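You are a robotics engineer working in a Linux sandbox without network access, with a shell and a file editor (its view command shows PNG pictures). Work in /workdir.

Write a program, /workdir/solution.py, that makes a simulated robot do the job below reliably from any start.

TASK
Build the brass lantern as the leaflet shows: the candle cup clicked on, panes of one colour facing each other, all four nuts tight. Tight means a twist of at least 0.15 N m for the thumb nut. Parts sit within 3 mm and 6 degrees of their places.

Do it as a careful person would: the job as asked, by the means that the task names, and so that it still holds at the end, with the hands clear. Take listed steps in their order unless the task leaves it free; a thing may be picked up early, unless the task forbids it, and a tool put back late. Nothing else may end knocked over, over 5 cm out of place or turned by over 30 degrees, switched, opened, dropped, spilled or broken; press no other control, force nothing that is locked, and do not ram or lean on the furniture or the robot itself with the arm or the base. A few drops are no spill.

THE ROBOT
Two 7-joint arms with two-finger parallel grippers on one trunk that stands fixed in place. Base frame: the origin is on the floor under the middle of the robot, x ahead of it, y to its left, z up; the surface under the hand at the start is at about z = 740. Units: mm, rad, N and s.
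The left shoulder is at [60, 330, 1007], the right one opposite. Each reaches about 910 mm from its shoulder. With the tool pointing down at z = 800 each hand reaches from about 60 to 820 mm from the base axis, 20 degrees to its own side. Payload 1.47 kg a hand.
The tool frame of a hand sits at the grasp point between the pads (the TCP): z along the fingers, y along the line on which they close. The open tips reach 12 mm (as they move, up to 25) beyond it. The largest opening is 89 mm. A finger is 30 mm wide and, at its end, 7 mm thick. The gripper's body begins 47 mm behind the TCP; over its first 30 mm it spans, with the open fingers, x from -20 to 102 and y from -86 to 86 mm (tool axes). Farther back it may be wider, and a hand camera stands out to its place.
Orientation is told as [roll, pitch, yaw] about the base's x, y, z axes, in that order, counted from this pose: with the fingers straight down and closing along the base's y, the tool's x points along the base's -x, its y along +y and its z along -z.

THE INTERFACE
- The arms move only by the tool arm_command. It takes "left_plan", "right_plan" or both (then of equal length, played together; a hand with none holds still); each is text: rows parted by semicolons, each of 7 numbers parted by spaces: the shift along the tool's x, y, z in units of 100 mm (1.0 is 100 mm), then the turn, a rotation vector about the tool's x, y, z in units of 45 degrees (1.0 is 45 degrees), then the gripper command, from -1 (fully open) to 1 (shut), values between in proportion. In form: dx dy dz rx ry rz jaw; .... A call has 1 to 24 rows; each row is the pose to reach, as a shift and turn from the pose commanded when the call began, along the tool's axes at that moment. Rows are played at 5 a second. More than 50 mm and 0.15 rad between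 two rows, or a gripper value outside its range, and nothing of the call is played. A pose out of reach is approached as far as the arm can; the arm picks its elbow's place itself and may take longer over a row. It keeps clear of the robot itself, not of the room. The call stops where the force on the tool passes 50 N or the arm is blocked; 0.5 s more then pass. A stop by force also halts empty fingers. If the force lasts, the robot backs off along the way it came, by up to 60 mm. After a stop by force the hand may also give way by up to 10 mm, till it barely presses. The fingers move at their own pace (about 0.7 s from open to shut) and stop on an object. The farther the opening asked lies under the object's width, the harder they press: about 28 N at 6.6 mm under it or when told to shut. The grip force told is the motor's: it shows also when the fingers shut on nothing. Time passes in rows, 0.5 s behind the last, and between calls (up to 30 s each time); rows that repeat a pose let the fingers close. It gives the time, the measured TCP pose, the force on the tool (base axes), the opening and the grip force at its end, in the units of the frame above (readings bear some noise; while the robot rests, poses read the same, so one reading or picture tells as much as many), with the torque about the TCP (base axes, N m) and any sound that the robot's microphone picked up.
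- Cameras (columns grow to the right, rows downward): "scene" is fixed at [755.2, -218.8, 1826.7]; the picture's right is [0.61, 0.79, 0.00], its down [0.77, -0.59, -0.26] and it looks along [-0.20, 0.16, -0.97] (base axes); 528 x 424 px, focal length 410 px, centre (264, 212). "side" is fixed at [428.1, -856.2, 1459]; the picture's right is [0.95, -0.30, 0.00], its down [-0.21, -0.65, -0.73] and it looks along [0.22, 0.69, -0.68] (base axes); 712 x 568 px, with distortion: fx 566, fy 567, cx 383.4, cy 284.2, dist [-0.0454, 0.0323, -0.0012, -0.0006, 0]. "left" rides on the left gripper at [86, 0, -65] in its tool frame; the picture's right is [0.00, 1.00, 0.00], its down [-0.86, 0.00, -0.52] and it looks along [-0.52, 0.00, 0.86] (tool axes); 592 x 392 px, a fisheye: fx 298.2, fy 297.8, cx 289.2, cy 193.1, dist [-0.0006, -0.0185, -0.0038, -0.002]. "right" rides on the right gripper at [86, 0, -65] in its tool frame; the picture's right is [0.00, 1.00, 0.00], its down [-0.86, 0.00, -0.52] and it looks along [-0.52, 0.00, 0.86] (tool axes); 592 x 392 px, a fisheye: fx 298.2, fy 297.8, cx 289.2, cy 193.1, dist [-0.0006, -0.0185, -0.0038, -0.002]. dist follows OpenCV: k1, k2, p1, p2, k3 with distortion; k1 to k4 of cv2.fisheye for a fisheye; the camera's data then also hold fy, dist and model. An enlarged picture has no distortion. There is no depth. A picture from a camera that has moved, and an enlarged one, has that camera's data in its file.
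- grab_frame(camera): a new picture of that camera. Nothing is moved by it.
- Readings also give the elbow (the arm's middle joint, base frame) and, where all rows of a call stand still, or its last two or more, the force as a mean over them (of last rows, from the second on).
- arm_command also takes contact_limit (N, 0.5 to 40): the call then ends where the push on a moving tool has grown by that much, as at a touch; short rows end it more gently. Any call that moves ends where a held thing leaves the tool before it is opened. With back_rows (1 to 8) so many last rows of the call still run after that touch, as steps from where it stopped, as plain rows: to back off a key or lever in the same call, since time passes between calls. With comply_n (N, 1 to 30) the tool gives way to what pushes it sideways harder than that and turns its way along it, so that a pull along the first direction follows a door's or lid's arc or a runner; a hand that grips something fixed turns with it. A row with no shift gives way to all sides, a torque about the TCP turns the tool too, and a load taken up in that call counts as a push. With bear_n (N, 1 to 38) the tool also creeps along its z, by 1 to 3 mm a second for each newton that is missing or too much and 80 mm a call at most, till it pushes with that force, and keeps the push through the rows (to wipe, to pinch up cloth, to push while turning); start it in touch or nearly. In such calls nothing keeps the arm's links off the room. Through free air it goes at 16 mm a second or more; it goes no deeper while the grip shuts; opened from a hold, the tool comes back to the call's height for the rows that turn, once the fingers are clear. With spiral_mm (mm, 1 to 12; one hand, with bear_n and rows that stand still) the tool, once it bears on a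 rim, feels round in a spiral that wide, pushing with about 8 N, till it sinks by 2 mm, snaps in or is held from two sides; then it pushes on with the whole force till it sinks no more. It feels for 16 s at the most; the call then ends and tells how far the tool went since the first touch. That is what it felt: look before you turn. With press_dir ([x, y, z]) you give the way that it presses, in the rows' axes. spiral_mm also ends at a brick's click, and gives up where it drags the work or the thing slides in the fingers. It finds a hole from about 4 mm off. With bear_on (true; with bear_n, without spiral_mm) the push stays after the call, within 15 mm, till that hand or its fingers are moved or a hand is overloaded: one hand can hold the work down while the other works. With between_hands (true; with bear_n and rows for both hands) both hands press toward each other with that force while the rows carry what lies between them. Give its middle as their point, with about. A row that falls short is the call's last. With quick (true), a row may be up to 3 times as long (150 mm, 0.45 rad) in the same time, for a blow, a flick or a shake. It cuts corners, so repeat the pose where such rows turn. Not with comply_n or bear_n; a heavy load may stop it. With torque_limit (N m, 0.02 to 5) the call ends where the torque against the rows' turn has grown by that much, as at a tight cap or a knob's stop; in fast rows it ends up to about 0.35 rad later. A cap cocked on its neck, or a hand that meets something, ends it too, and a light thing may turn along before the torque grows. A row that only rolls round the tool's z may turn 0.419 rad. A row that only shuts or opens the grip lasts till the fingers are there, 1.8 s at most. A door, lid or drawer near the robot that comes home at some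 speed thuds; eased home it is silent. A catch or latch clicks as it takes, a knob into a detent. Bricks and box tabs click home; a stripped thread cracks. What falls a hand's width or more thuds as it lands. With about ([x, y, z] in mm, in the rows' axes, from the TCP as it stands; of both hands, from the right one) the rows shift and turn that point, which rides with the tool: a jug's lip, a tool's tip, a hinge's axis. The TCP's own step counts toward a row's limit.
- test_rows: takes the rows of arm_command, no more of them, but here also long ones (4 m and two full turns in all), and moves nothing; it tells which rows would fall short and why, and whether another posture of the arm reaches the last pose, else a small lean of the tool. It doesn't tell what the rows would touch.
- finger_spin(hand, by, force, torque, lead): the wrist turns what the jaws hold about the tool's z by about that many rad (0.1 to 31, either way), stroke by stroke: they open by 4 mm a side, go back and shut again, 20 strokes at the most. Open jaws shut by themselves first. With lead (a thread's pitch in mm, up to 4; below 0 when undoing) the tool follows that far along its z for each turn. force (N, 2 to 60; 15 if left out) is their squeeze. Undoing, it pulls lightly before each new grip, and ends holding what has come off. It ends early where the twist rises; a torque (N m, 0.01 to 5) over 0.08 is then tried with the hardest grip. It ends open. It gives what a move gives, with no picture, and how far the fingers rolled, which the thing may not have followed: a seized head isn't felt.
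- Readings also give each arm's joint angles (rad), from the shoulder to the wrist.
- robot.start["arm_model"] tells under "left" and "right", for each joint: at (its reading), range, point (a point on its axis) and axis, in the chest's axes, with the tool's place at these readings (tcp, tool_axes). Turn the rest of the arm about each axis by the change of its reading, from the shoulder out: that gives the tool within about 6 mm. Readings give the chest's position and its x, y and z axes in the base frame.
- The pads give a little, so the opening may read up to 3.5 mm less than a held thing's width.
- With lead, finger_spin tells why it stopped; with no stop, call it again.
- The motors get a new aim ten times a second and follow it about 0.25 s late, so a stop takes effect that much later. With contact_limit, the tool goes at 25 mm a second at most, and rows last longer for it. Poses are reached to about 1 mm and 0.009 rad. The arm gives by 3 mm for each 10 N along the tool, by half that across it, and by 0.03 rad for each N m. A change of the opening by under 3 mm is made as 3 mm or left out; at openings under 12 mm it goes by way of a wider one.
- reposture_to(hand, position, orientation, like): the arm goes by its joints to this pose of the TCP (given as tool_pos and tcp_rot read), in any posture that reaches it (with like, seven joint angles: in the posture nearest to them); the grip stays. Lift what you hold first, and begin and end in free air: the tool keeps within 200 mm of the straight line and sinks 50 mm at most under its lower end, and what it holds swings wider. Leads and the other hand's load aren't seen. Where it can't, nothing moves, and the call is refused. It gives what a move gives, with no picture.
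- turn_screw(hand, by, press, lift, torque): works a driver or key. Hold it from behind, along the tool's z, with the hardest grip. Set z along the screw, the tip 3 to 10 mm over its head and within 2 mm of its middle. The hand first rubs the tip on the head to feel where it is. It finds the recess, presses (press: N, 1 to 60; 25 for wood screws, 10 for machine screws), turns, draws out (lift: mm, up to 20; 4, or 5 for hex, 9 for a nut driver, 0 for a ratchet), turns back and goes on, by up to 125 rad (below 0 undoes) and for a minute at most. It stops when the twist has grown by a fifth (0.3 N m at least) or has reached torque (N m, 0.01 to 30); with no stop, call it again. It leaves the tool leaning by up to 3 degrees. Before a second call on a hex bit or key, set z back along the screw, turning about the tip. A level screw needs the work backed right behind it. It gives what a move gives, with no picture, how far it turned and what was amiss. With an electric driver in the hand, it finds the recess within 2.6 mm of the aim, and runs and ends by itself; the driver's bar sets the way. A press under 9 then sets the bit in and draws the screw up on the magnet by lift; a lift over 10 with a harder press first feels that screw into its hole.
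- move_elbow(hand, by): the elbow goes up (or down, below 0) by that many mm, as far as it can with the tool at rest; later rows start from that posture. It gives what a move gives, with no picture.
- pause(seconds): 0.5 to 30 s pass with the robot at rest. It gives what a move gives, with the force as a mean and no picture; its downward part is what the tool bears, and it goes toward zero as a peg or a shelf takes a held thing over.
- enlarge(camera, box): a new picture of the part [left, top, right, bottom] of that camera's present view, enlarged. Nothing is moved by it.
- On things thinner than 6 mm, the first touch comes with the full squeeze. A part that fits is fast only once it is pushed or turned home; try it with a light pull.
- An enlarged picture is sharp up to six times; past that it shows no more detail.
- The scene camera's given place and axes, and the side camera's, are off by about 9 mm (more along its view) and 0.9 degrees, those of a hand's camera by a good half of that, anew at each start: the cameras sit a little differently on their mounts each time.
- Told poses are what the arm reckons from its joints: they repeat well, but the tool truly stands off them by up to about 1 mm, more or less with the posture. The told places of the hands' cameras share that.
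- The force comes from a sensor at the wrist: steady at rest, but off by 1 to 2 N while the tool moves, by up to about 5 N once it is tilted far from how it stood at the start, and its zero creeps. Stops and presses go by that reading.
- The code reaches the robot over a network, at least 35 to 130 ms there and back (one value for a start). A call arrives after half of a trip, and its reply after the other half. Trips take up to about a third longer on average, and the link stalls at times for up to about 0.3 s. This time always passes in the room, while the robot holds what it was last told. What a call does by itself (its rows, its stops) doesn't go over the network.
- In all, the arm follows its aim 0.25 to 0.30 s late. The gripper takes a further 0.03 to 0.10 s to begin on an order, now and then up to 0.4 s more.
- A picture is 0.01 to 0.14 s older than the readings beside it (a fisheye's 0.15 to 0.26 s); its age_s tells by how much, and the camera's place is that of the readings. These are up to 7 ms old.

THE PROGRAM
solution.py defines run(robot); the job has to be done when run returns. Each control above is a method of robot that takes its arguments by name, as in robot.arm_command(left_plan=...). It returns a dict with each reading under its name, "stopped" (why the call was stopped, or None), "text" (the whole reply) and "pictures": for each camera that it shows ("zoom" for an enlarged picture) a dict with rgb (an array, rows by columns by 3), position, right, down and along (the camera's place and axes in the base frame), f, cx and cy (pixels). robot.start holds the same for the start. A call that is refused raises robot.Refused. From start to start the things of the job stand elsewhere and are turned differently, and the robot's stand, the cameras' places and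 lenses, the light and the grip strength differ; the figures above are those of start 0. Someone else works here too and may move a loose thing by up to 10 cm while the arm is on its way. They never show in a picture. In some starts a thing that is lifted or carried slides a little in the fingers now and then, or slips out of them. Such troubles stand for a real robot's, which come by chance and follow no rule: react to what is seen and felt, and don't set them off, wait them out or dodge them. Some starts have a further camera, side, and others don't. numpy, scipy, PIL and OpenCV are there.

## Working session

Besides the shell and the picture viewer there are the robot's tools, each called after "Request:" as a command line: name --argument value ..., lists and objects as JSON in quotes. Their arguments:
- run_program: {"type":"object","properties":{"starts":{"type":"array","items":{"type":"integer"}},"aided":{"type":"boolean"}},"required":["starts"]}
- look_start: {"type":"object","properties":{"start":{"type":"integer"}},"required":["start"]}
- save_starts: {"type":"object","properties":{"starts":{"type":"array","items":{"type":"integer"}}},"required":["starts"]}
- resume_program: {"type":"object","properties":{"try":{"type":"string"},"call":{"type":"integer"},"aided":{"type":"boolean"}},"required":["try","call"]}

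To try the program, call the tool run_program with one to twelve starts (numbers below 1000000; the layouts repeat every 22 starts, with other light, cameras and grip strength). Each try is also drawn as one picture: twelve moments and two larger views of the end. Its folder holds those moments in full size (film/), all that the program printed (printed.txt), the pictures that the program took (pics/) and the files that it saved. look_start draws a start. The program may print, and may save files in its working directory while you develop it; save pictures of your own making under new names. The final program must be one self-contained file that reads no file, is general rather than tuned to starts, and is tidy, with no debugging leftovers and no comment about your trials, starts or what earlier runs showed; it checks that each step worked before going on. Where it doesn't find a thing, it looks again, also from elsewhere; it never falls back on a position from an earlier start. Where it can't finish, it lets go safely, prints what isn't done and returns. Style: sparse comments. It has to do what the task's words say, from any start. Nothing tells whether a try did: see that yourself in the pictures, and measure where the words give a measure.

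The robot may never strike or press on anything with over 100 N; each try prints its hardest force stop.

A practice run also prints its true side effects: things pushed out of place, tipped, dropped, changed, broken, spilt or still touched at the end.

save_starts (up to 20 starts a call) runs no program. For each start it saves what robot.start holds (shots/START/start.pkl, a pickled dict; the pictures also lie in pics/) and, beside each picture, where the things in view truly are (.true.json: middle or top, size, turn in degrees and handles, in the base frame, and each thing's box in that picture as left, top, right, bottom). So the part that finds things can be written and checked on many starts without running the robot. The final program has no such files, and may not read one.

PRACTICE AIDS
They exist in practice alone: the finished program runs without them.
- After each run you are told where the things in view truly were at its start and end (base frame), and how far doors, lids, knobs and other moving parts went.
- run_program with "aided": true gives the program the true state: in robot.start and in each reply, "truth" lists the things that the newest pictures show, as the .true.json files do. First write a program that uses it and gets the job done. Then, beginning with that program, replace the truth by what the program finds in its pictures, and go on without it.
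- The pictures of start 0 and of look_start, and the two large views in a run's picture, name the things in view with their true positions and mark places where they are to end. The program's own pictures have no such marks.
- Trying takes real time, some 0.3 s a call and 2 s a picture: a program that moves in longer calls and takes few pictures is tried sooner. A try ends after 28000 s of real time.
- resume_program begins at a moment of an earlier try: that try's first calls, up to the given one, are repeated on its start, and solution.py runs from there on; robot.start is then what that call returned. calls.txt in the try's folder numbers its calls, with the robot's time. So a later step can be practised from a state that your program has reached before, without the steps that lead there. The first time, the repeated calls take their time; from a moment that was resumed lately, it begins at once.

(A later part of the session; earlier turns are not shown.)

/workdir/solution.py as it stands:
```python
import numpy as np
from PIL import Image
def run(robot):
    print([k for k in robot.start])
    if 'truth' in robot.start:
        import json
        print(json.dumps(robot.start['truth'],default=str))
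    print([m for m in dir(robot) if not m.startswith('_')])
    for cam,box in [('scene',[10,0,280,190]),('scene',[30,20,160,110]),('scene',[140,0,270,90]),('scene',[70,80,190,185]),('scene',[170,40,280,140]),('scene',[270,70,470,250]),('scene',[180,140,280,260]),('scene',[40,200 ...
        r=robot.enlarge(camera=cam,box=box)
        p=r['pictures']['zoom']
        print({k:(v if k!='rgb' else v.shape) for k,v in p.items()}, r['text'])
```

View /workdir/v/a.png

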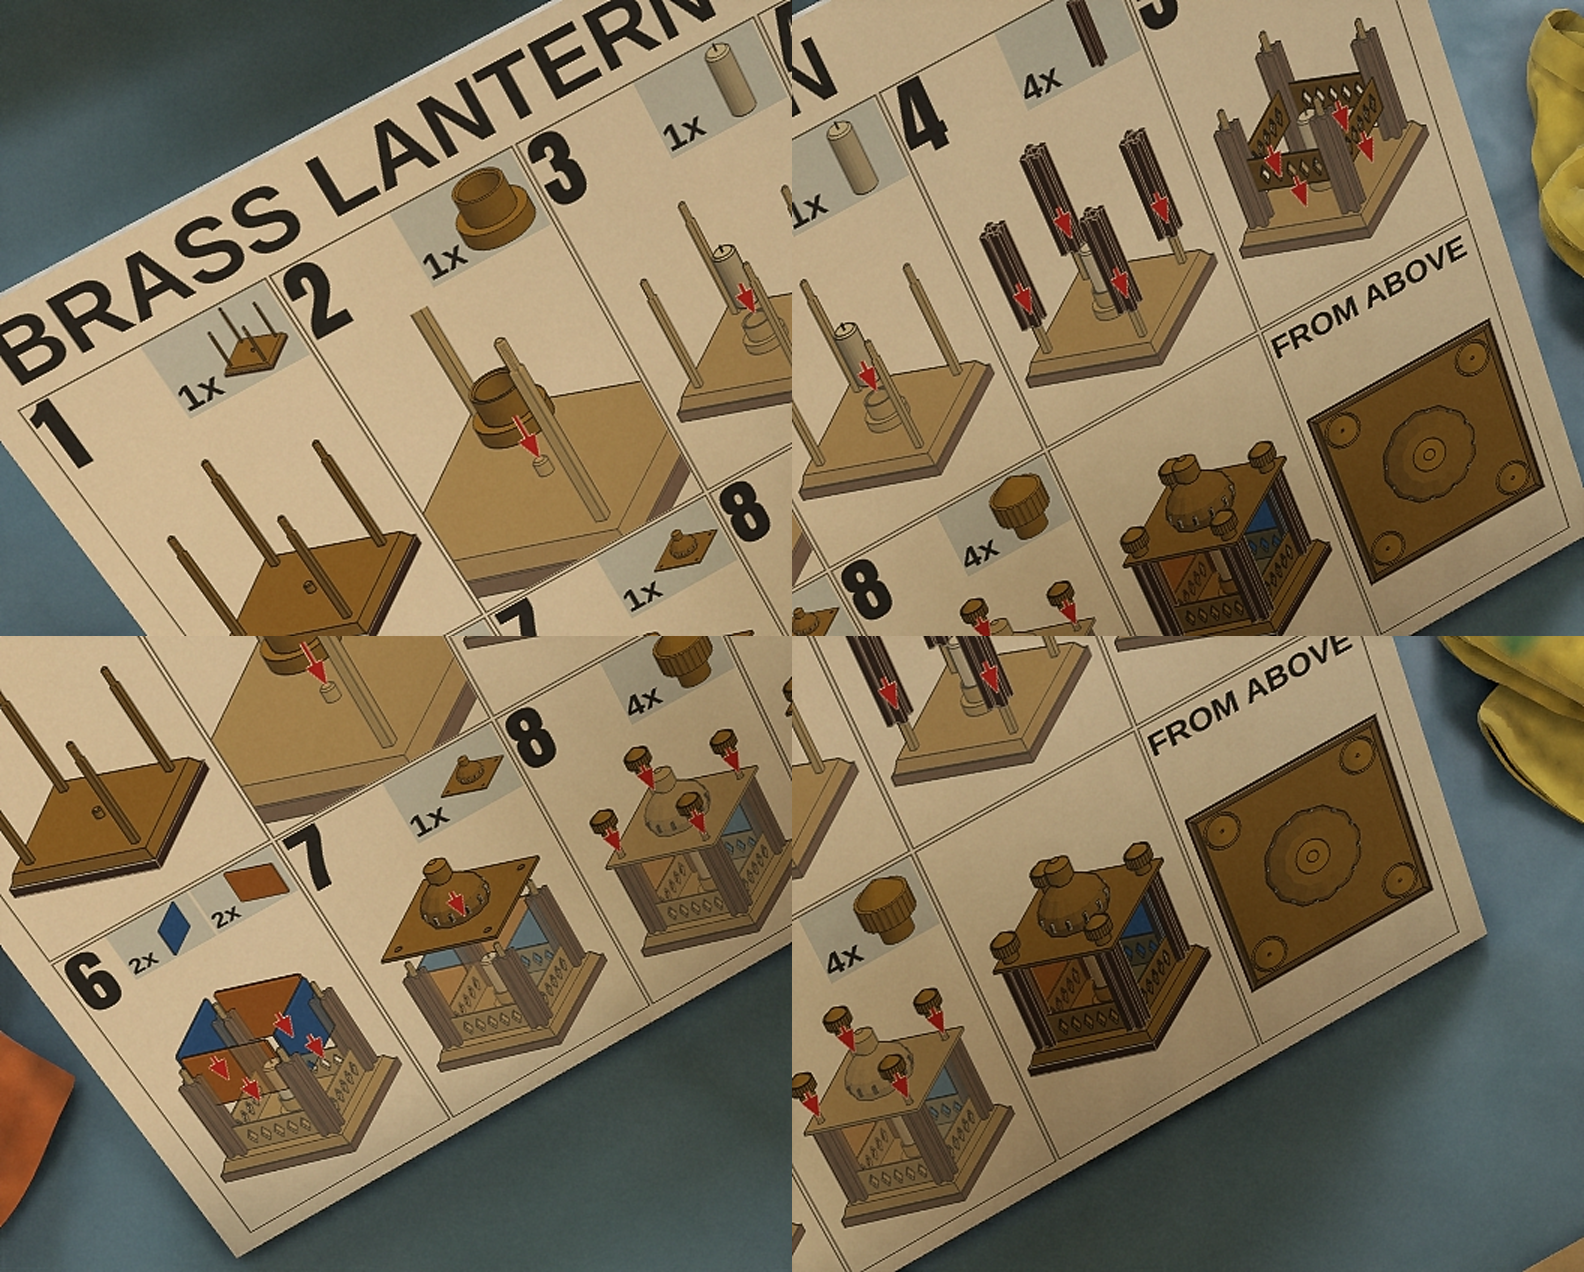

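View /workdir/v/b.png

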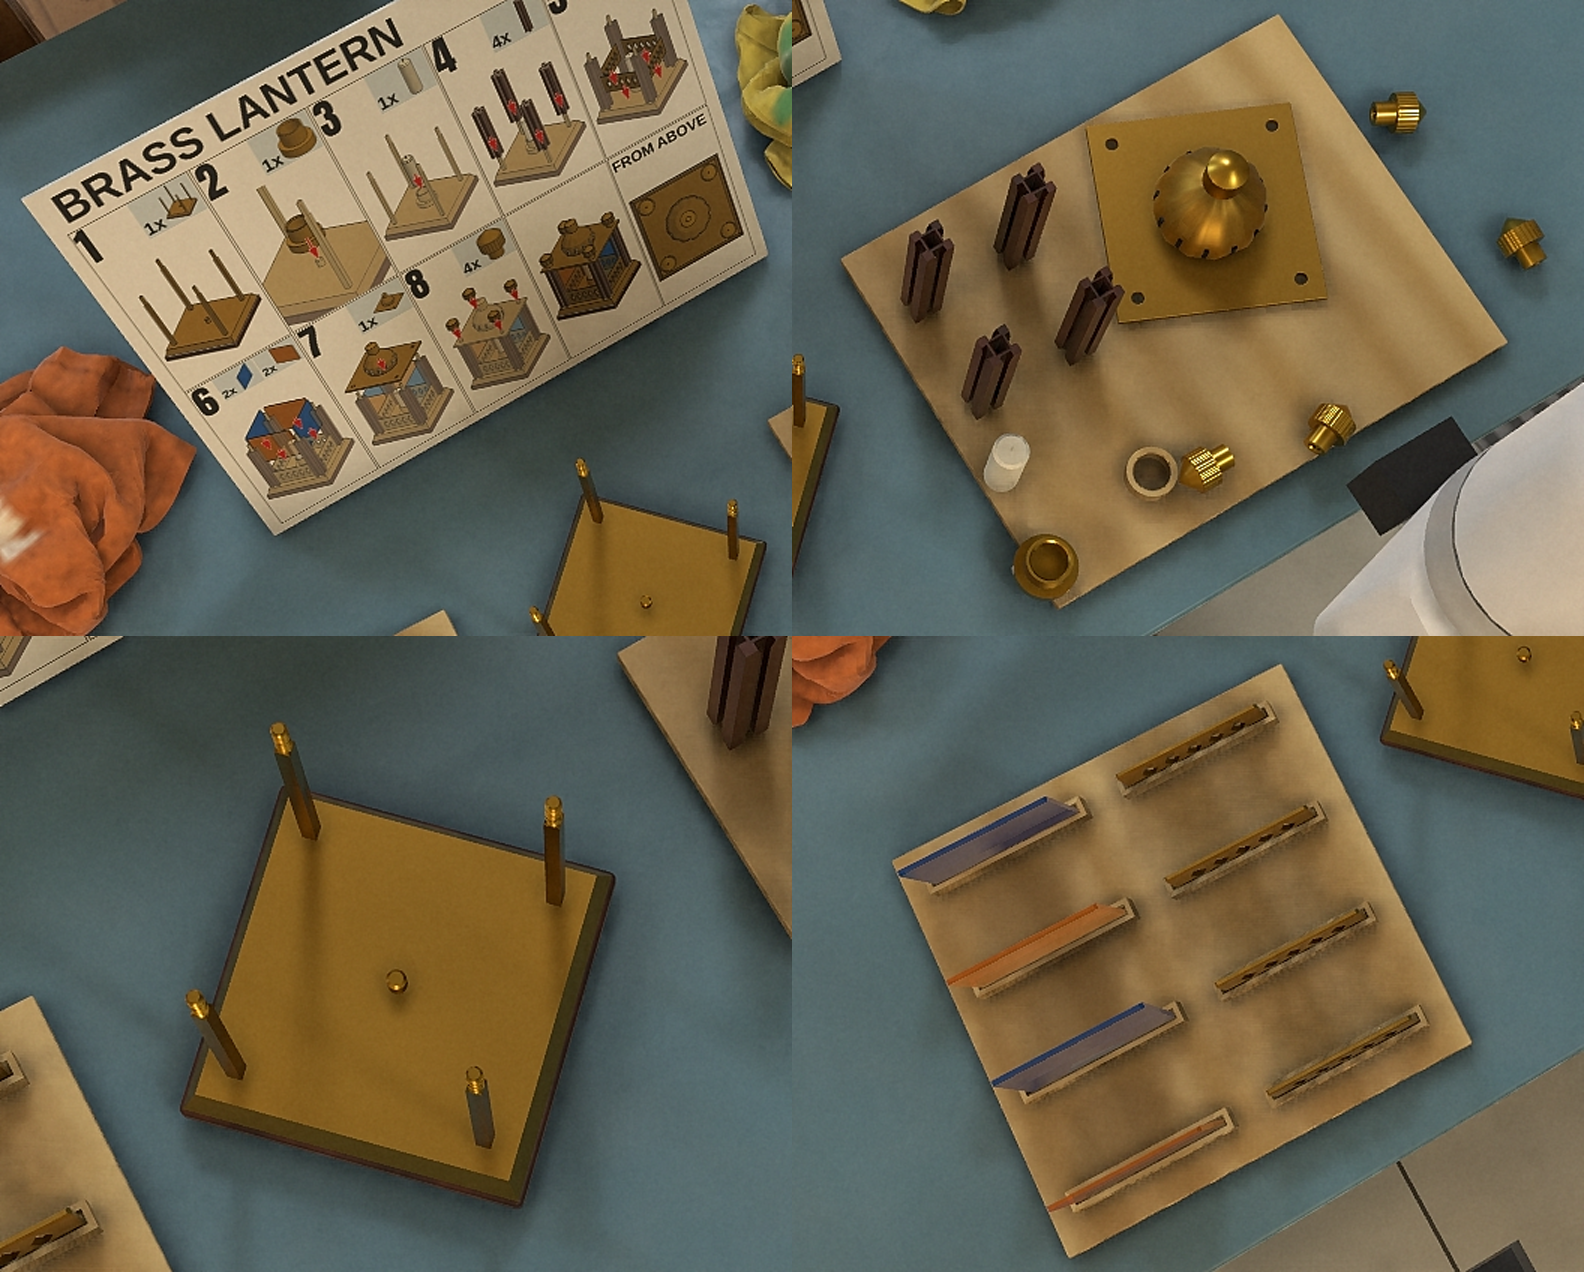

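View /workdir/runs/002_start1/film.png

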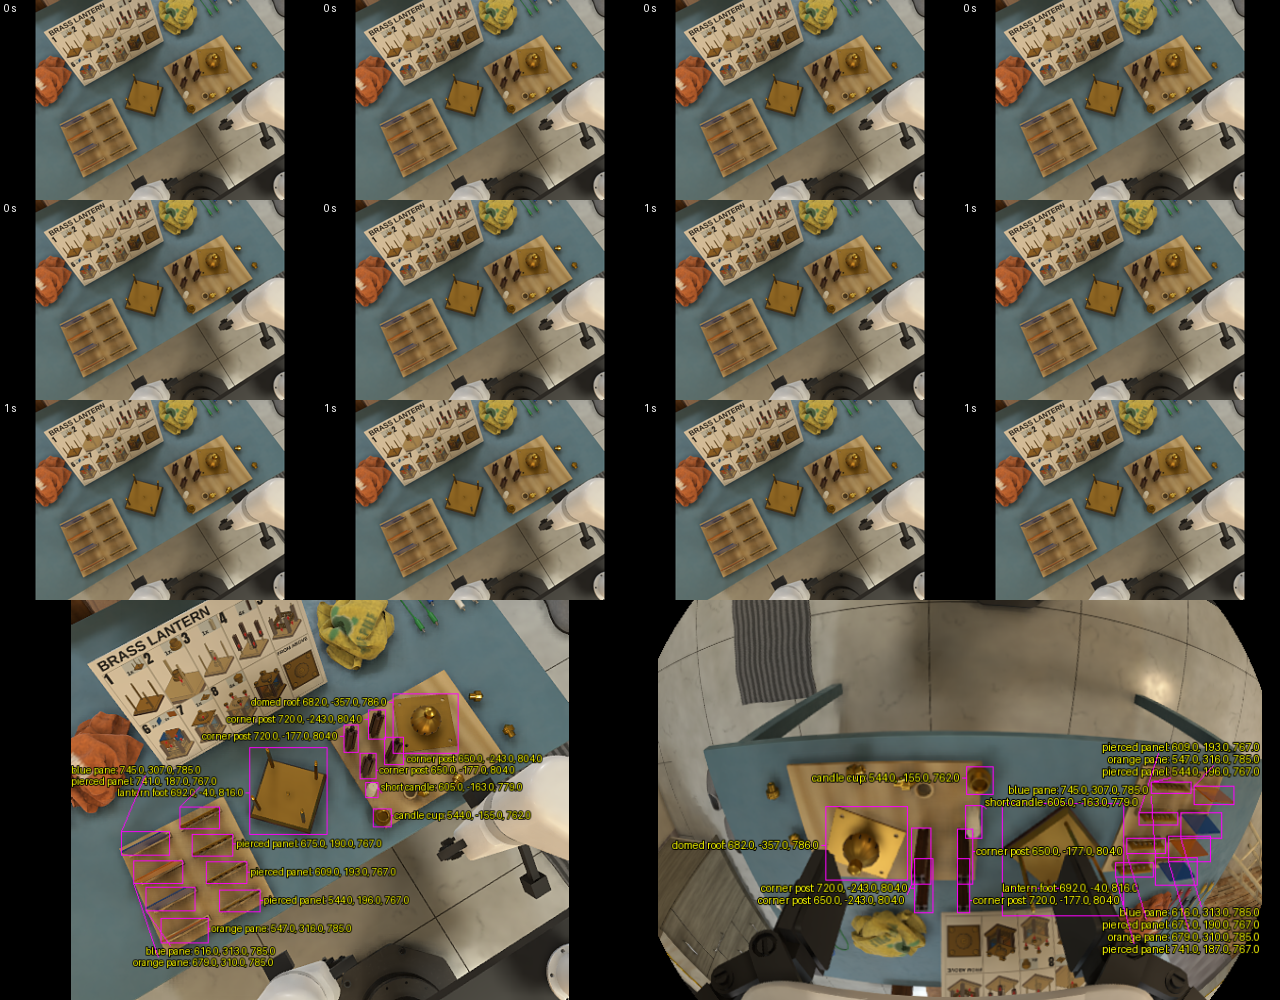

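```bash
cd /workdir; head -c 1500 runs/002_start1/printed.txt; python3 -c "
import pickle,numpy as np
for i in range(20):
    d=pickle.load(open(f'shots/{i}/start.pkl','rb'))
    p=d['pictures']
    print(i,d['left_tool_pos'],d['right_tool_pos'],d['chest position'],d['right_joint angles'],'|',p['left']['f'],p['left']['cx'],p['left']['cy'],p['right']['f'],p['scene']['f'],p['scene']['position'],p.get('side',{}).get('position'))
"
```

```text
['stopped', 'text', 'time', 'left_tool_pos', 'left_tcp_rot', 'left_force', 'left_torque', 'left_opening', 'left_gripper_force', 'left_joint angles', 'left_elbow', 'right_tool_pos', 'right_tcp_rot', 'right_force', 'right_torque', 'right_opening', 'right_gripper_force', 'right_joint angles', 'right_elbow', 'chest position', 'chest axes', 'truth', 'pictures', 'arm_model']
[{"name": "lantern foot", "centre": [692.0, -4.0, 816.0], "size": [140.0, 140.0, 152.0], "yaw": 44.0, "tilt": 0, "foot_top_z": [740.0, 892.0]}, {"name": "short candle", "centre": [605.0, -163.0, 779.0], "size": [21.0, 21.0, 60.0], "yaw": 134.0, "tilt": 0, "foot_top_z": [749.0, 809.0]}, {"name": "corner post", "centre": [720.0, -243.0, 804.0], "size": [18.0, 18.0, 110.0], "yaw": -90.0, "tilt": 0, "foot_top_z": [749.0, 859.0]}, {"name": "pierced panel", "centre": [544.0, 196.0, 767.0], "size": [88.0, 3.0, 36.0], "yaw": -93.0, "tilt": 0, "foot_top_z": [749.0, 785.0]}, {"name": "orange pane", "centre": [547.0, 316.0, 785.0], "size": [88.0, 3.0, 72.0], "yaw": -93.0, "tilt": 3, "foot_top_z": [749.0, 822.0]}, {"name": "corner post", "centre": [720.0, -177.0, 804.0], "size": [18.0, 18.0, 110.0], "yaw": -90.0, "tilt": 0, "foot_top_z": [749.0, 859.0]}, {"name": "pierced panel", "centre": [609.0, 193.0, 767.0], "size": [88.0, 3.0, 36.0], "yaw": -93.0, "tilt": 0, "foot_top_z": [749.0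, 785.0]}, {"name": "blue pane", "centre": [616.0, 313.0, 785.0], "size": [88.0, 3.0, 72.0], "yaw": -93.0, "tilt": 3, "foot_top_z": [749.0, 820 [482.9, 112.2, 1044.0] [520.7, -321.8, 1027.3] [0.0, 0.2, 1006.9] [-1.48, 0.6, 1.82, 1.899, -0.585, 1.436, -2.662] | 298.2 289.2 193.1 298.2 409.5 [ 755.2 -218.8 1826.7] [ 428.1 -856.2 1459. ]
1 [364.7, 141.1, 1085.8] [419.6, -196.2, 1089.2] [-0.1, 0.1, 1007.0] [1.415, -0.518, -0.801, 2.0, -0.363, 1.52, -2.442] | 298.2 289.2 193.1 298.2 532.9 [ 438.6   62.8 1838.9] [ 416.8  632.8 1503.4]
2 [395.8, 239.8, 1072.1] [460.3, -655.9, 1027.1] [0.1, 0.1, 1007.0] [-0.442, 0.133, -0.26, 1.714, 0.035, 1.3, 2.433] | 298.2 289.2 193.1 298.2 426.1 [ 385.1  204.6 1886.5] [ 216.1 -695.7 1699.4]
3 [472.6, 237.8, 997.0] [450.5, -105.7, 1027.2] [-0.1, -0.0, 1006.9] [0.527, -0.096, -0.005, 1.972, 0.0, 1.264, -2.62] | 298.2 289.2 193.1 298.2 409.3 [ 375.2 -218.1 1831.4] [ -31.1  795.1 2267.9]
4 [379.7, 98.3, 1068.9] [434.2, -260.0, 1075.8] [-0.0, 0.1, 1007.0] [1.569, -0.77, -0.939, 2.021, -0.599, 1.627, -2.388] | 298.2 289.2 193.1 298.2 437.4 [ 363.  -333.9 1850.4] [ 419.   579.1 1461. ]
5 [403.6, 226.5, 1064.8] [421.0, -191.5, 1025.3] [-0.0, 0.0, 1007.0] [1.412, -0.517, -0.855, 2.171, -0.391, 1.344, -2.424] | 298.2 289.2 193.1 298.2 472.8 [ 365.6  -31.9 1838.6] [ 437.1  598.6 1550.1]
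6 [452.8, 223.0, 1031.1] [442.1, -135.5, 993.4] [-0.0, -0.0, 1007.1] [0.92, -0.166, -0.422, 2.128, -0.073, 1.168, -2.611] | 298.2 289.2 193.1 298.2 379.7 [ 360.6 -248.8 1803.8] [1493.7  449.8 1722.4]
7 [580.3, 280.7, 1006.3] [440.6, -141.0, 1064.4] [0.1, 0.1, 1007.0] [1.456, -0.305, -0.859, 1.955, -0.23, 1.395, -2.48] | 298.2 289.2 193.1 298.2 582.5 [ 191.8 -424.  2149.5] [ 776.9 -922.3 1944.8]
8 [440.1, 142.7, 998.9] [553.7, -268.3, 995.8] [0.1, 0.1, 1007.1] [-1.169, 0.508, 1.543, 1.841, -0.525, 1.321, -2.63] | 298.2 289.2 193.1 298.2 538.4 [ 343.1  108.7 1824.1] [ 535.2  730.7 1436. ]
9 [376.4, 107.7, 1093.1] [437.7, -150.6, 1023.2] [-0.1, 0.1, 1007.0] [1.454, -0.342, -0.885, 2.086, -0.274, 1.286, -2.466] | 298.2 289.2 193.1 298.2 467.9 [ 369.3 -312.9 1850.9] [ 549.5  633.4 1566.3]
10 [446.2, 244.3, 1051.9] [463.2, -242.0, 990.7] [0.0, 0.2, 1006.9] [1.705, -0.777, -1.164, 2.138, -0.709, 1.421, -2.335] | 298.2 289.2 193.1 298.2 332.5 [ 459.2 -258.7 1830.2] [ 525.3 -823.2 1485.2]
11 [488.8, 214.7, 992.6] [355.5, -600.2, 1091.5] [-0.1, -0.1, 1007.0] [-0.911, -0.264, 0.145, 1.955, 0.038, 1.449, 2.367] | 298.2 289.2 193.1 298.2 396.9 [ 327.6 -394.8 1849.9] [ 678.6  678.2 1519.4]
12 [433.8, 160.6, 1032.9] [370.5, -126.7, 1095.3] [-0.1, -0.1, 1006.9] [1.038, -0.389, -0.363, 2.028, -0.136, 1.48, -2.429] | 298.2 289.2 193.1 298.2 392.0 [ 390.3 -360.7 1856.1] [  172.6 -1129.9  1687.7]
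13 [427.0, 178.7, 1023.1] [443.9, -130.5, 1015.2] [0.1, -0.1, 1007.1] [0.941, -0.166, -0.429, 2.065, -0.075, 1.229, -2.601] | 298.2 289.2 193.1 298.2 582.5 [ 453.2  142.4 1871.4] [ 499.4  673.6 1553.7]
14 [407.2, 219.5, 1038.6] [354.6, -601.2, 1070.5] [-0.1, -0.1, 1006.9] [-0.913, -0.269, 0.145, 2.019, 0.038, 1.389, 2.361] | 298.2 289.2 193.1 298.2 470.3 [ 323.3  -70.4 1881.1] [ 432.  -884.  1540.8]
15 [472.5, 249.3, 1012.0] [444.8, -674.2, 1015.7] [0.1, 0.0, 1006.9] [-0.675, 0.131, -0.059, 1.744, 0.009, 1.267, 2.407] | 298.2 289.2 193.1 298.2 474.8 [ 312.  -344.9 1876.5] [ 637.5  677.9 1492.9]
16 [422.0, 188.5, 1078.1] [443.2, -133.9, 1032.5] [0.1, 0.1, 1007.0] [0.956, -0.182, -0.445, 2.026, -0.082, 1.279, -2.599] | 298.2 289.2 193.1 298.2 396.0 [ 719.2   87.3 1904.3] [ 333.3 1009.5 2262. ]
17 [420.4, 193.5, 1079.5] [443.7, -130.9, 996.4] [-0.1, 0.1, 1006.9] [0.824, -0.15, -0.326, 2.11, -0.052, 1.175, -2.621] | 298.2 289.2 193.1 298.2 416.6 [ 409.   224.9 1842.6] [ 516.9  791.1 1434.5]
18 [410.5, 213.3, 1065.2] [434.1, -160.5, 1053.3] [0.1, -0.0, 1007.0] [1.492, -0.408, -0.887, 2.026, -0.319, 1.389, -2.435] | 298.2 289.2 193.1 298.2 509.4 [ 368.7  -13.3 1895.3] [ 363.9  984.5 1700. ]
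19 [430.8, 169.3, 1026.0] [410.1, -214.9, 1032.2] [0.1, 0.2, 1007.0] [1.381, -0.618, -0.827, 2.203, -0.447, 1.401, -2.41] | 298.2 289.2 193.1 298.2 560.1 [ 352.   178.2 1818. ] [ 405.1  727.5 1392.2]
```

```bash
mkdir -p /workdir/dev; cd /workdir; cat > dev/x0.py <<'E'
import numpy as np, json, os, time, pickle
from scipy.spatial.transform import Rotation as Rot
R0=np.diag([-1.,1,-1])
def ori(yaw=0,tilt=0,roll=0):
    return Rot.from_euler('xyz',[roll,-tilt,yaw],degrees=True).as_matrix()@R0
class B:
    def __init__(s,robot):
        s.r=robot; s.last=dict(robot.start); s.jaw={'left':-1,'right':-1}
    def call(s,name,show=True,**k):
        r=getattr(s.r,name)(**k)
        s.last.update({a:b for a,b in r.items()})
        return r
    def pose(s,h):
        return np.array(s.last[h+'_tool_pos']),Rot.from_euler('xyz',s.last[h+'_tcp_rot']).as_matrix()@R0
    def rows(s,h,p,R,jaw=None,step=40,astep=.13):
        p0,Ra=s.pose(h)
        if jaw is not None: s.jaw[h]=jaw
        d=Ra.T@(np.array(p)-p0); w=Rot.from_matrix(Ra.T@R).as_rotvec()
        n=int(max(1,np.ceil(np.linalg.norm(d)/step),np.ceil(np.linalg.norm(w)/astep)))
        n=min(n,24)
        return ';'.join(' '.join('%.5f'%v for v in [*(d*i/n/100),*(w*i/n/(np.pi/4)),s.jaw[h]]) for i in range(1,n+1))
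    def go(s,h,p,R=None,jaw=None,step=40,**k):
        if R is None: R=s.pose(h)[1]
        r=s.call('arm_command',**{h+'_plan':s.rows(h,p,R,jaw,step)},**k)
        p1,R1=s.pose(h)
        print('go',h,np.round(p,1),'err',np.round(p1-p,1),np.round(Rot.from_matrix(R1@R.T).as_rotvec(),3),'t',r['time'],r['stopped'],'F',r[h+'_force'],'op',r[h+'_opening'],'q',r[h+'_joint angles'],list(r.get('pictures',{})))
        return r
    def zoom(s,h,P,half):
        p,R=s.pose(h)
        c=p+R@[86,0,-65]; a=np.radians(31.22)
        M=np.array([[0,1,0],[-np.cos(a),0,-np.sin(a)],[-np.sin(a),0,np.cos(a)]])@R.T
        v=M@(np.array(P)-c); th=np.arctan2(np.hypot(v[0],v[1]),v[2]); 
        u=np.array([289.2,193.1])+298*th*v[:2]/np.hypot(v[0],v[1])
        w=298*half/np.linalg.norm(v)
        box=[int(max(0,u[0]-w*1.5)),int(max(0,u[1]-w)),int(min(592,u[0]+w*1.5)),int(min(392,u[1]+w))]
        r=s.call('enlarge',camera=h,box=box)
        z=r['pictures']['zoom']
        print('zoom',box,r['text'],{k:v for k,v in z.items() if k!='rgb'})
        return z
def T(robot,name):
    return [t for t in robot.start['truth'] if t['name']==name]
E
cat dev/x0.py - > solution.py <<'E'
def run(robot):
    print(os.getcwd(), os.path.exists('/workdir/dev'))
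    b=B(robot)
    for p in ([700,0,900],[650,0,900],[620,50,1000],[760,-200,850]):
        print(p,robot.test_rows(right_plan=b.rows('right',p,ori(0)))['text'])
    t=time.time()
    b.go('left',[400,350,1050],ori(0))
    r=b.go('right',[660,-177,900],ori(0))
    print(r['text'],time.time()-t)
    b.call('grab_frame',camera='right')
    b.zoom('right',[650,-177,850],20)
    b.zoom('right',[650,-177,805],70)
    b.zoom('right',[605,-163,790],40)
    b.go('right',[735,-243,900],ori(0))
    b.zoom('right',[650,-243,859],14)
    b.zoom('right',[720,-243,859],14)
    b.go('right',[580,-177,920],ori(0))
    b.go('right',[570,-280,830],ori(0))
    b.call('grab_frame',camera='right')
    b.zoom('right',[560,-290,760],35)
    b.zoom('right',[544,-155,760],35)
    b.zoom('right',[682,-357,780],80)
    b.go('right',[570,-280,950],ori(0))
    b.go('right',[650,-30,950],ori(10,20))
    b.call('grab_frame',camera='right')
    b.zoom('right',[692,-4,800],110)
    b.zoom('right',[692,-4,765],20)
    b.zoom('right',[622,-4,885],20)
    print(time.time()-t)
E
```

```text
(no output)
```

Request:
run_program --starts '[1]' --aided true

```text
start 1: the program ran to its end; ended at 13 s after 25 calls; force stops 0; side effects: none; picture: runs/003_start1/film.png
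truly, at the start (base frame, mm): lantern foot middle [692.0, -4.0, 816.0], turned 44.0 degrees; short candle middle [605.0, -163.0, 779.0], turned 134.0 degrees; corner post middle [720.0, -243.0, 804.0], turned -90.0 degrees; pierced panel middle [544.0, 196.0, 767.0], turned -93.0 degrees; orange pane middle [547.0, 316.0, 785.0], turned -93.0 degrees; corner post middle [720.0, -177.0, 804.0], turned -90.0 degrees; pierced panel middle [609.0, 193.0, 767.0], turned -93.0 degrees; blue pane middle [616.0, 313.0, 785.0], turned -93.0 degrees; corner post middle [650.0, -177.0, 804.0], turned -90.0 degrees; pierced panel middle [675.0, 190.0, 767.0], turned -93.0 degrees; orange pane middle [679.0, 310.0, 785.0], turned -93.0 degrees; corner post middle [650.0, -243.0, 804.0], turned -90.0 degrees; pierced panel middle [741.0, 187.0, 767.0], turned -93.0 degrees; blue pane middle [745.0, 307.0, 785.0], turned -93.0 degrees; domed roof middle [682.0, -357.0, 786.0], turned -113.0 degrees; candle cup middle [544.0, -155.0, 762.0], turned 163.0 degrees
truly, at the end (base frame, mm): lantern foot middle [692.0, -4.0, 816.0], turned 44.0 degrees; short candle middle [605.0, -163.0, 779.0], turned 134.0 degrees; corner post middle [720.0, -243.0, 804.0], turned -90.0 degrees; pierced panel middle [544.0, 196.0, 767.0], turned -93.0 degrees; orange pane middle [547.0, 316.0, 785.0], turned -93.0 degrees; corner post middle [720.0, -177.0, 804.0], turned -90.0 degrees; pierced panel middle [609.0, 193.0, 767.0], turned -93.0 degrees; blue pane middle [616.0, 313.0, 785.0], turned -93.0 degrees; corner post middle [650.0, -177.0, 804.0], turned -90.0 degrees; pierced panel middle [675.0, 190.0, 767.0], turned -93.0 degrees; orange pane middle [679.0, 310.0, 785.0], turned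 -93.0 degrees; corner post middle [650.0, -243.0, 804.0], turned -90.0 degrees; pierced panel middle [741.0, 187.0, 767.0], turned -93.0 degrees; blue pane middle [745.0, 307.0, 785.0], turned -93.0 degrees; domed roof middle [682.0, -357.0, 786.0], turned -113.0 degrees; candle cup middle [544.0, -155.0, 762.0], turned 163.0 degrees

go right [ 580 -177  920] err [0.1 0.5 0.3] [-0.003  0.    -0.004] t 7.9 None F [0.0, 0.1, 0.0] op 88.8 q [0.393, 0.283, -0.115, 1.82, 0.033, 1.04, -2.875] []
go right [ 570 -280  830] err [ 0.1 -0.5 -0.5] [0.002 0.    0.004] t 9.4 None F [-0.3, -0.2, 0.0] op 88.8 q [0.122, 0.321, -0.026, 2.051, 0.016, 0.77, -3.058] []
zoom [169, 116, 371, 251] 2.74 times; it has an f, cx and cy of its own {'position': array([ 483.6, -279.5,  894.6]), 'right': array([-0.0043,  1.    ,  0.0028]), 'down': array([0.8558, 0.0022, 0.5173]), 'along': array([ 0.5173,  0.0046, -0.8558]), 'f': 815.9, 'cx': 356.7, 'cy': 325.3, 'age_s': 0.193}
zoom [418, 108, 580, 216] 1.65 times; it has an f, cx and cy of its own {'position': array([ 483.6, -279.4,  894.6]), 'right': array([-0.0043,  1.    ,  0.0028]), 'down': array([0.8557, 0.0023, 0.5174]), 'along': array([ 0.5174,  0.0046, -0.8557]), 'f': 491.1, 'cx': -227.3, 'cy': 385.5, 'age_s': 0.186}
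zoom [39, 238, 336, 392] 1.10 times; it has an f, cx and cy of its own {'position': array([ 483.6, -279.4,  894.7]), 'right': array([-0.0044,  1.    ,  0.0027]), 'down': array([0.8557, 0.0024, 0.5175]), 'along': array([ 0.5175,  0.0046, -0.8557]), 'f': 328.3, 'cx': 529.9, 'cy': 59.6, 'age_s': 0.18}
go right [ 570 -280  950] err [0.6 1.  0.4] [ 0.003 -0.002  0.005] t 11.1 None F [0.0, -0.3, -0.3] op 88.8 q [0.112, 0.157, -0.014, 1.901, 0.005, 1.084, -3.051] []
go right [650 -30 950] err [ 1.9 -0.6  0.1] [-0.002  0.005 -0.011] t 13.1 None F [0.2, -0.6, 0.2] op 88.8 q [0.398, 0.447, 0.119, 1.606, -0.234, 0.778, -2.667] []
zoom [105, 0, 523, 269] 0.89 times; it has an f, cx and cy of its own {'position': array([549.8, -46.6, 981.7]), 'right': array([-1.641e-01,  9.864e-01, -1.000e-04]), 'down': array([0.6239, 0.1039, 0.7746]), 'along': array([ 0.7641,  0.1271, -0.6324]), 'f': 265.3, 'cx': 235.3, 'cy': 398.1, 'age_s': 0.186}
zoom [278, 82, 346, 128] 7.41 times; it has an f, cx and cy of its own {'position': array([549.5, -46.8, 981.5]), 'right': array([-1.644e-01,  9.864e-01, -1.000e-04]), 'down': array([0.6233, 0.104 , 0.7751]), 'along': array([ 0.7645,  0.1274, -0.632 ]), 'f': 2208.4, 'cx': 115.7, 'cy': 979.1, 'age_s': 0.189}
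zoom [293, 83, 432, 176] 3.70 times; it has an f, cx and cy of its own {'position': array([549.6, -46.9, 981.6]), 'right': array([-1.644e-01,  9.864e-01,  1.000e-04]), 'down': array([0.6228, 0.1037, 0.7755]), 'along': array([ 0.7649,  0.1276, -0.6314]), 'f': 1103.3, 'cx': -14.5, 'cy': 561.5, 'age_s': 0.169}
26.818963527679443
```

```bash
cd /workdir; head -32 runs/003_start1/printed.txt | cut -c1-330; ls runs/003_start1/pics | grep png; cat > dev/m.py <<'E'
import sys,cv2,numpy as np
# usage: m.py out cols scale files...
out,cols,sc=sys.argv[1],int(sys.argv[2]),float(sys.argv[3])
ims=[]
for f in sys.argv[4:]:
    im=cv2.imread(f); im=cv2.resize(im,None,fx=sc,fy=sc,interpolation=cv2.INTER_CUBIC if sc>1 else cv2.INTER_AREA)
    cv2.putText(im,f.split('/')[-1][:-4],(3,14),0,.5,(255,255,255),1); ims.append(im)
H=max(i.shape[0] for i in ims);W=max(i.shape[1] for i in ims)
o=np.zeros((H*((len(ims)+cols-1)//cols),W*cols,3),np.uint8)
for k,i in enumerate(ims): o[k//cols*H:k//cols*H+i.shape[0],k%cols*W:k%cols*W+i.shape[1]]=i
cv2.imwrite(out,o)
E
python3 dev/m.py v/a.png 3 0.9 $(ls runs/003_start1/pics/*.png | grep -v 000_)
```

```text
/workdir/runs/003_start1 True
[700, 0, 900] right hand would fall short: row 10 (row 10: the arm is stretched; short by 14.0 mm and 0.0 rad; no clear posture reaches the last pose from here; it does with the tool turned by [0.192, -0.192, 0.0] rad about the base axes)
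[650, 0, 900] every row is in reach
[620, 50, 1000] every row is in reach
[760, -200, 850] every row is in reach
go left [ 400  350 1050] err [ 0.2 -0.2 -0.2] [-0.002  0.001  0.   ] t 2.0 None F [0.1, -0.3, -0.2] op 88.8 q [0.867, -0.658, -0.686, 2.231, -0.398, 1.461, -2.803] []
go right [ 660 -177  900] err [-0.2 -0.3 -0.2] [0.002 0.003 0.003] t 4.5 None F [-0.4, 0.0, -0.4] op 88.8 q [0.595, 0.616, -0.471, 1.445, 0.293, 1.154, -3.065] []
time: 4.5
left_tool_pos: [399.9, 350.0, 1049.8]
left_tcp_rot: [0.0, 0.0, 0.0]
left_force: [-0.1, 0.1, -0.1]
left_torque: [-0.03, -0.01, 0.0]
left_opening: 88.8
left_gripper_force: 0.0
left_joint angles: [0.867, -0.658, -0.682, 2.232, -0.4, 1.461, -2.801]
left_elbow: [-10.0, 464.0, 1263.9]
right_tool_pos: [659.8, -177.3, 899.8]
right_tcp_rot: [0.002, 0.003, 0.003]
right_force: [-0.4, 0.0, -0.4]
right_torque: [0.0, -0.06, 0.0]
right_opening: 88.8
right_gripper_force: 0.0
right_joint angles: [0.595, 0.616, -0.471, 1.445, 0.293, 1.154, -3.065]
right_elbow: [245.0, -233.2, 1219.0]
right joints allow a turn about the tool's z of: [6.283, 0.0]
chest position: [-0.0, 0.1, 1007.0]
chest axes: [[1.0, 0.0, 0.0], [0.0, 1.0, 0.0], [0.0, 0.0, 1.0]] 2.9670956134796143
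zoom [224, 162, 354, 248] 4.43 times; it has an f, cx and cy of its own {'position': array([ 574. , -177.1,  965.2]), 'right': array([-0.0026,  1.    ,  0.003 ]), 'down': array([8.575e-01, 6.000e-04, 5.144e-01]), 'along': array([ 0.5144,  0.0039, -0.8575]), 'f': 1321.1, 'cx': 296.7, 'cy': 240.9, 'age_s': 0.18}
zoom [112, 46, 466, 281] 1.31 times; it has an f, cx and cy of its own {'position': array([ 574.1, -177. ,  965. ]), 'right': array([-0.0026,  1.    ,  0.0034]), 'down': array([8.574e-01, 4.000e-04, 5.147e-01]), 'along': array([ 0.5147,  0.0042, -0.8574]), 'f': 390.3, 'cx': 296.2, 'cy': 350.8, 'age_s': 0.183}
zoom [213, 17, 413, 150] 2.45 times; it has an f, cx and cy of its own {'position': array([ 574.2, -177. ,  964.9]), 'right': array([-0.0025,  1.    ,  0.0035]), 'down': array([8.574e-01, 3.000e-04, 5.147e-01]), 'along': array([ 0.5147,  0.0042, -0.8574]), 'f': 730.4, 'cx': 218.5, 'cy': 615.0, 'age_s': 0.177}
go right [ 735 -243  900] err [-0.3 -0.7  0.3] [-0.002 -0.004 -0.003] t 6.0 None F [-0.2, -0.1, -0.4] op 88.8 q [0.211, 0.841, -0.154, 1.005, 0.117, 1.299, -3.061] []
zoom [231, 0, 349, 73] 4.20 times; it has an f, cx and cy of its own {'position': array([ 648.1, -242.5,  964.9]), 'right': array([ 0.0029,  1.    , -0.0011]), 'down': array([ 0.8538, -0.0019,  0.5207]), 'along': array([ 0.5207, -0.0024, -0.8538]), 'f': 1251.2, 'cx': 291.6, 'cy': 1048.3, 'age_s': 0.197}
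000_left.png
000_right.png
000_scene.png
000_side.png
007_right.png
008_zoom.png
009_zoom.png
010_zoom.png
013_zoom.png
014_zoom.png
017_right.png
018_zoom.png
019_zoom.png
020_zoom.png
024_right.png
025_zoom.png
026_zoom.png
027_zoom.png
```

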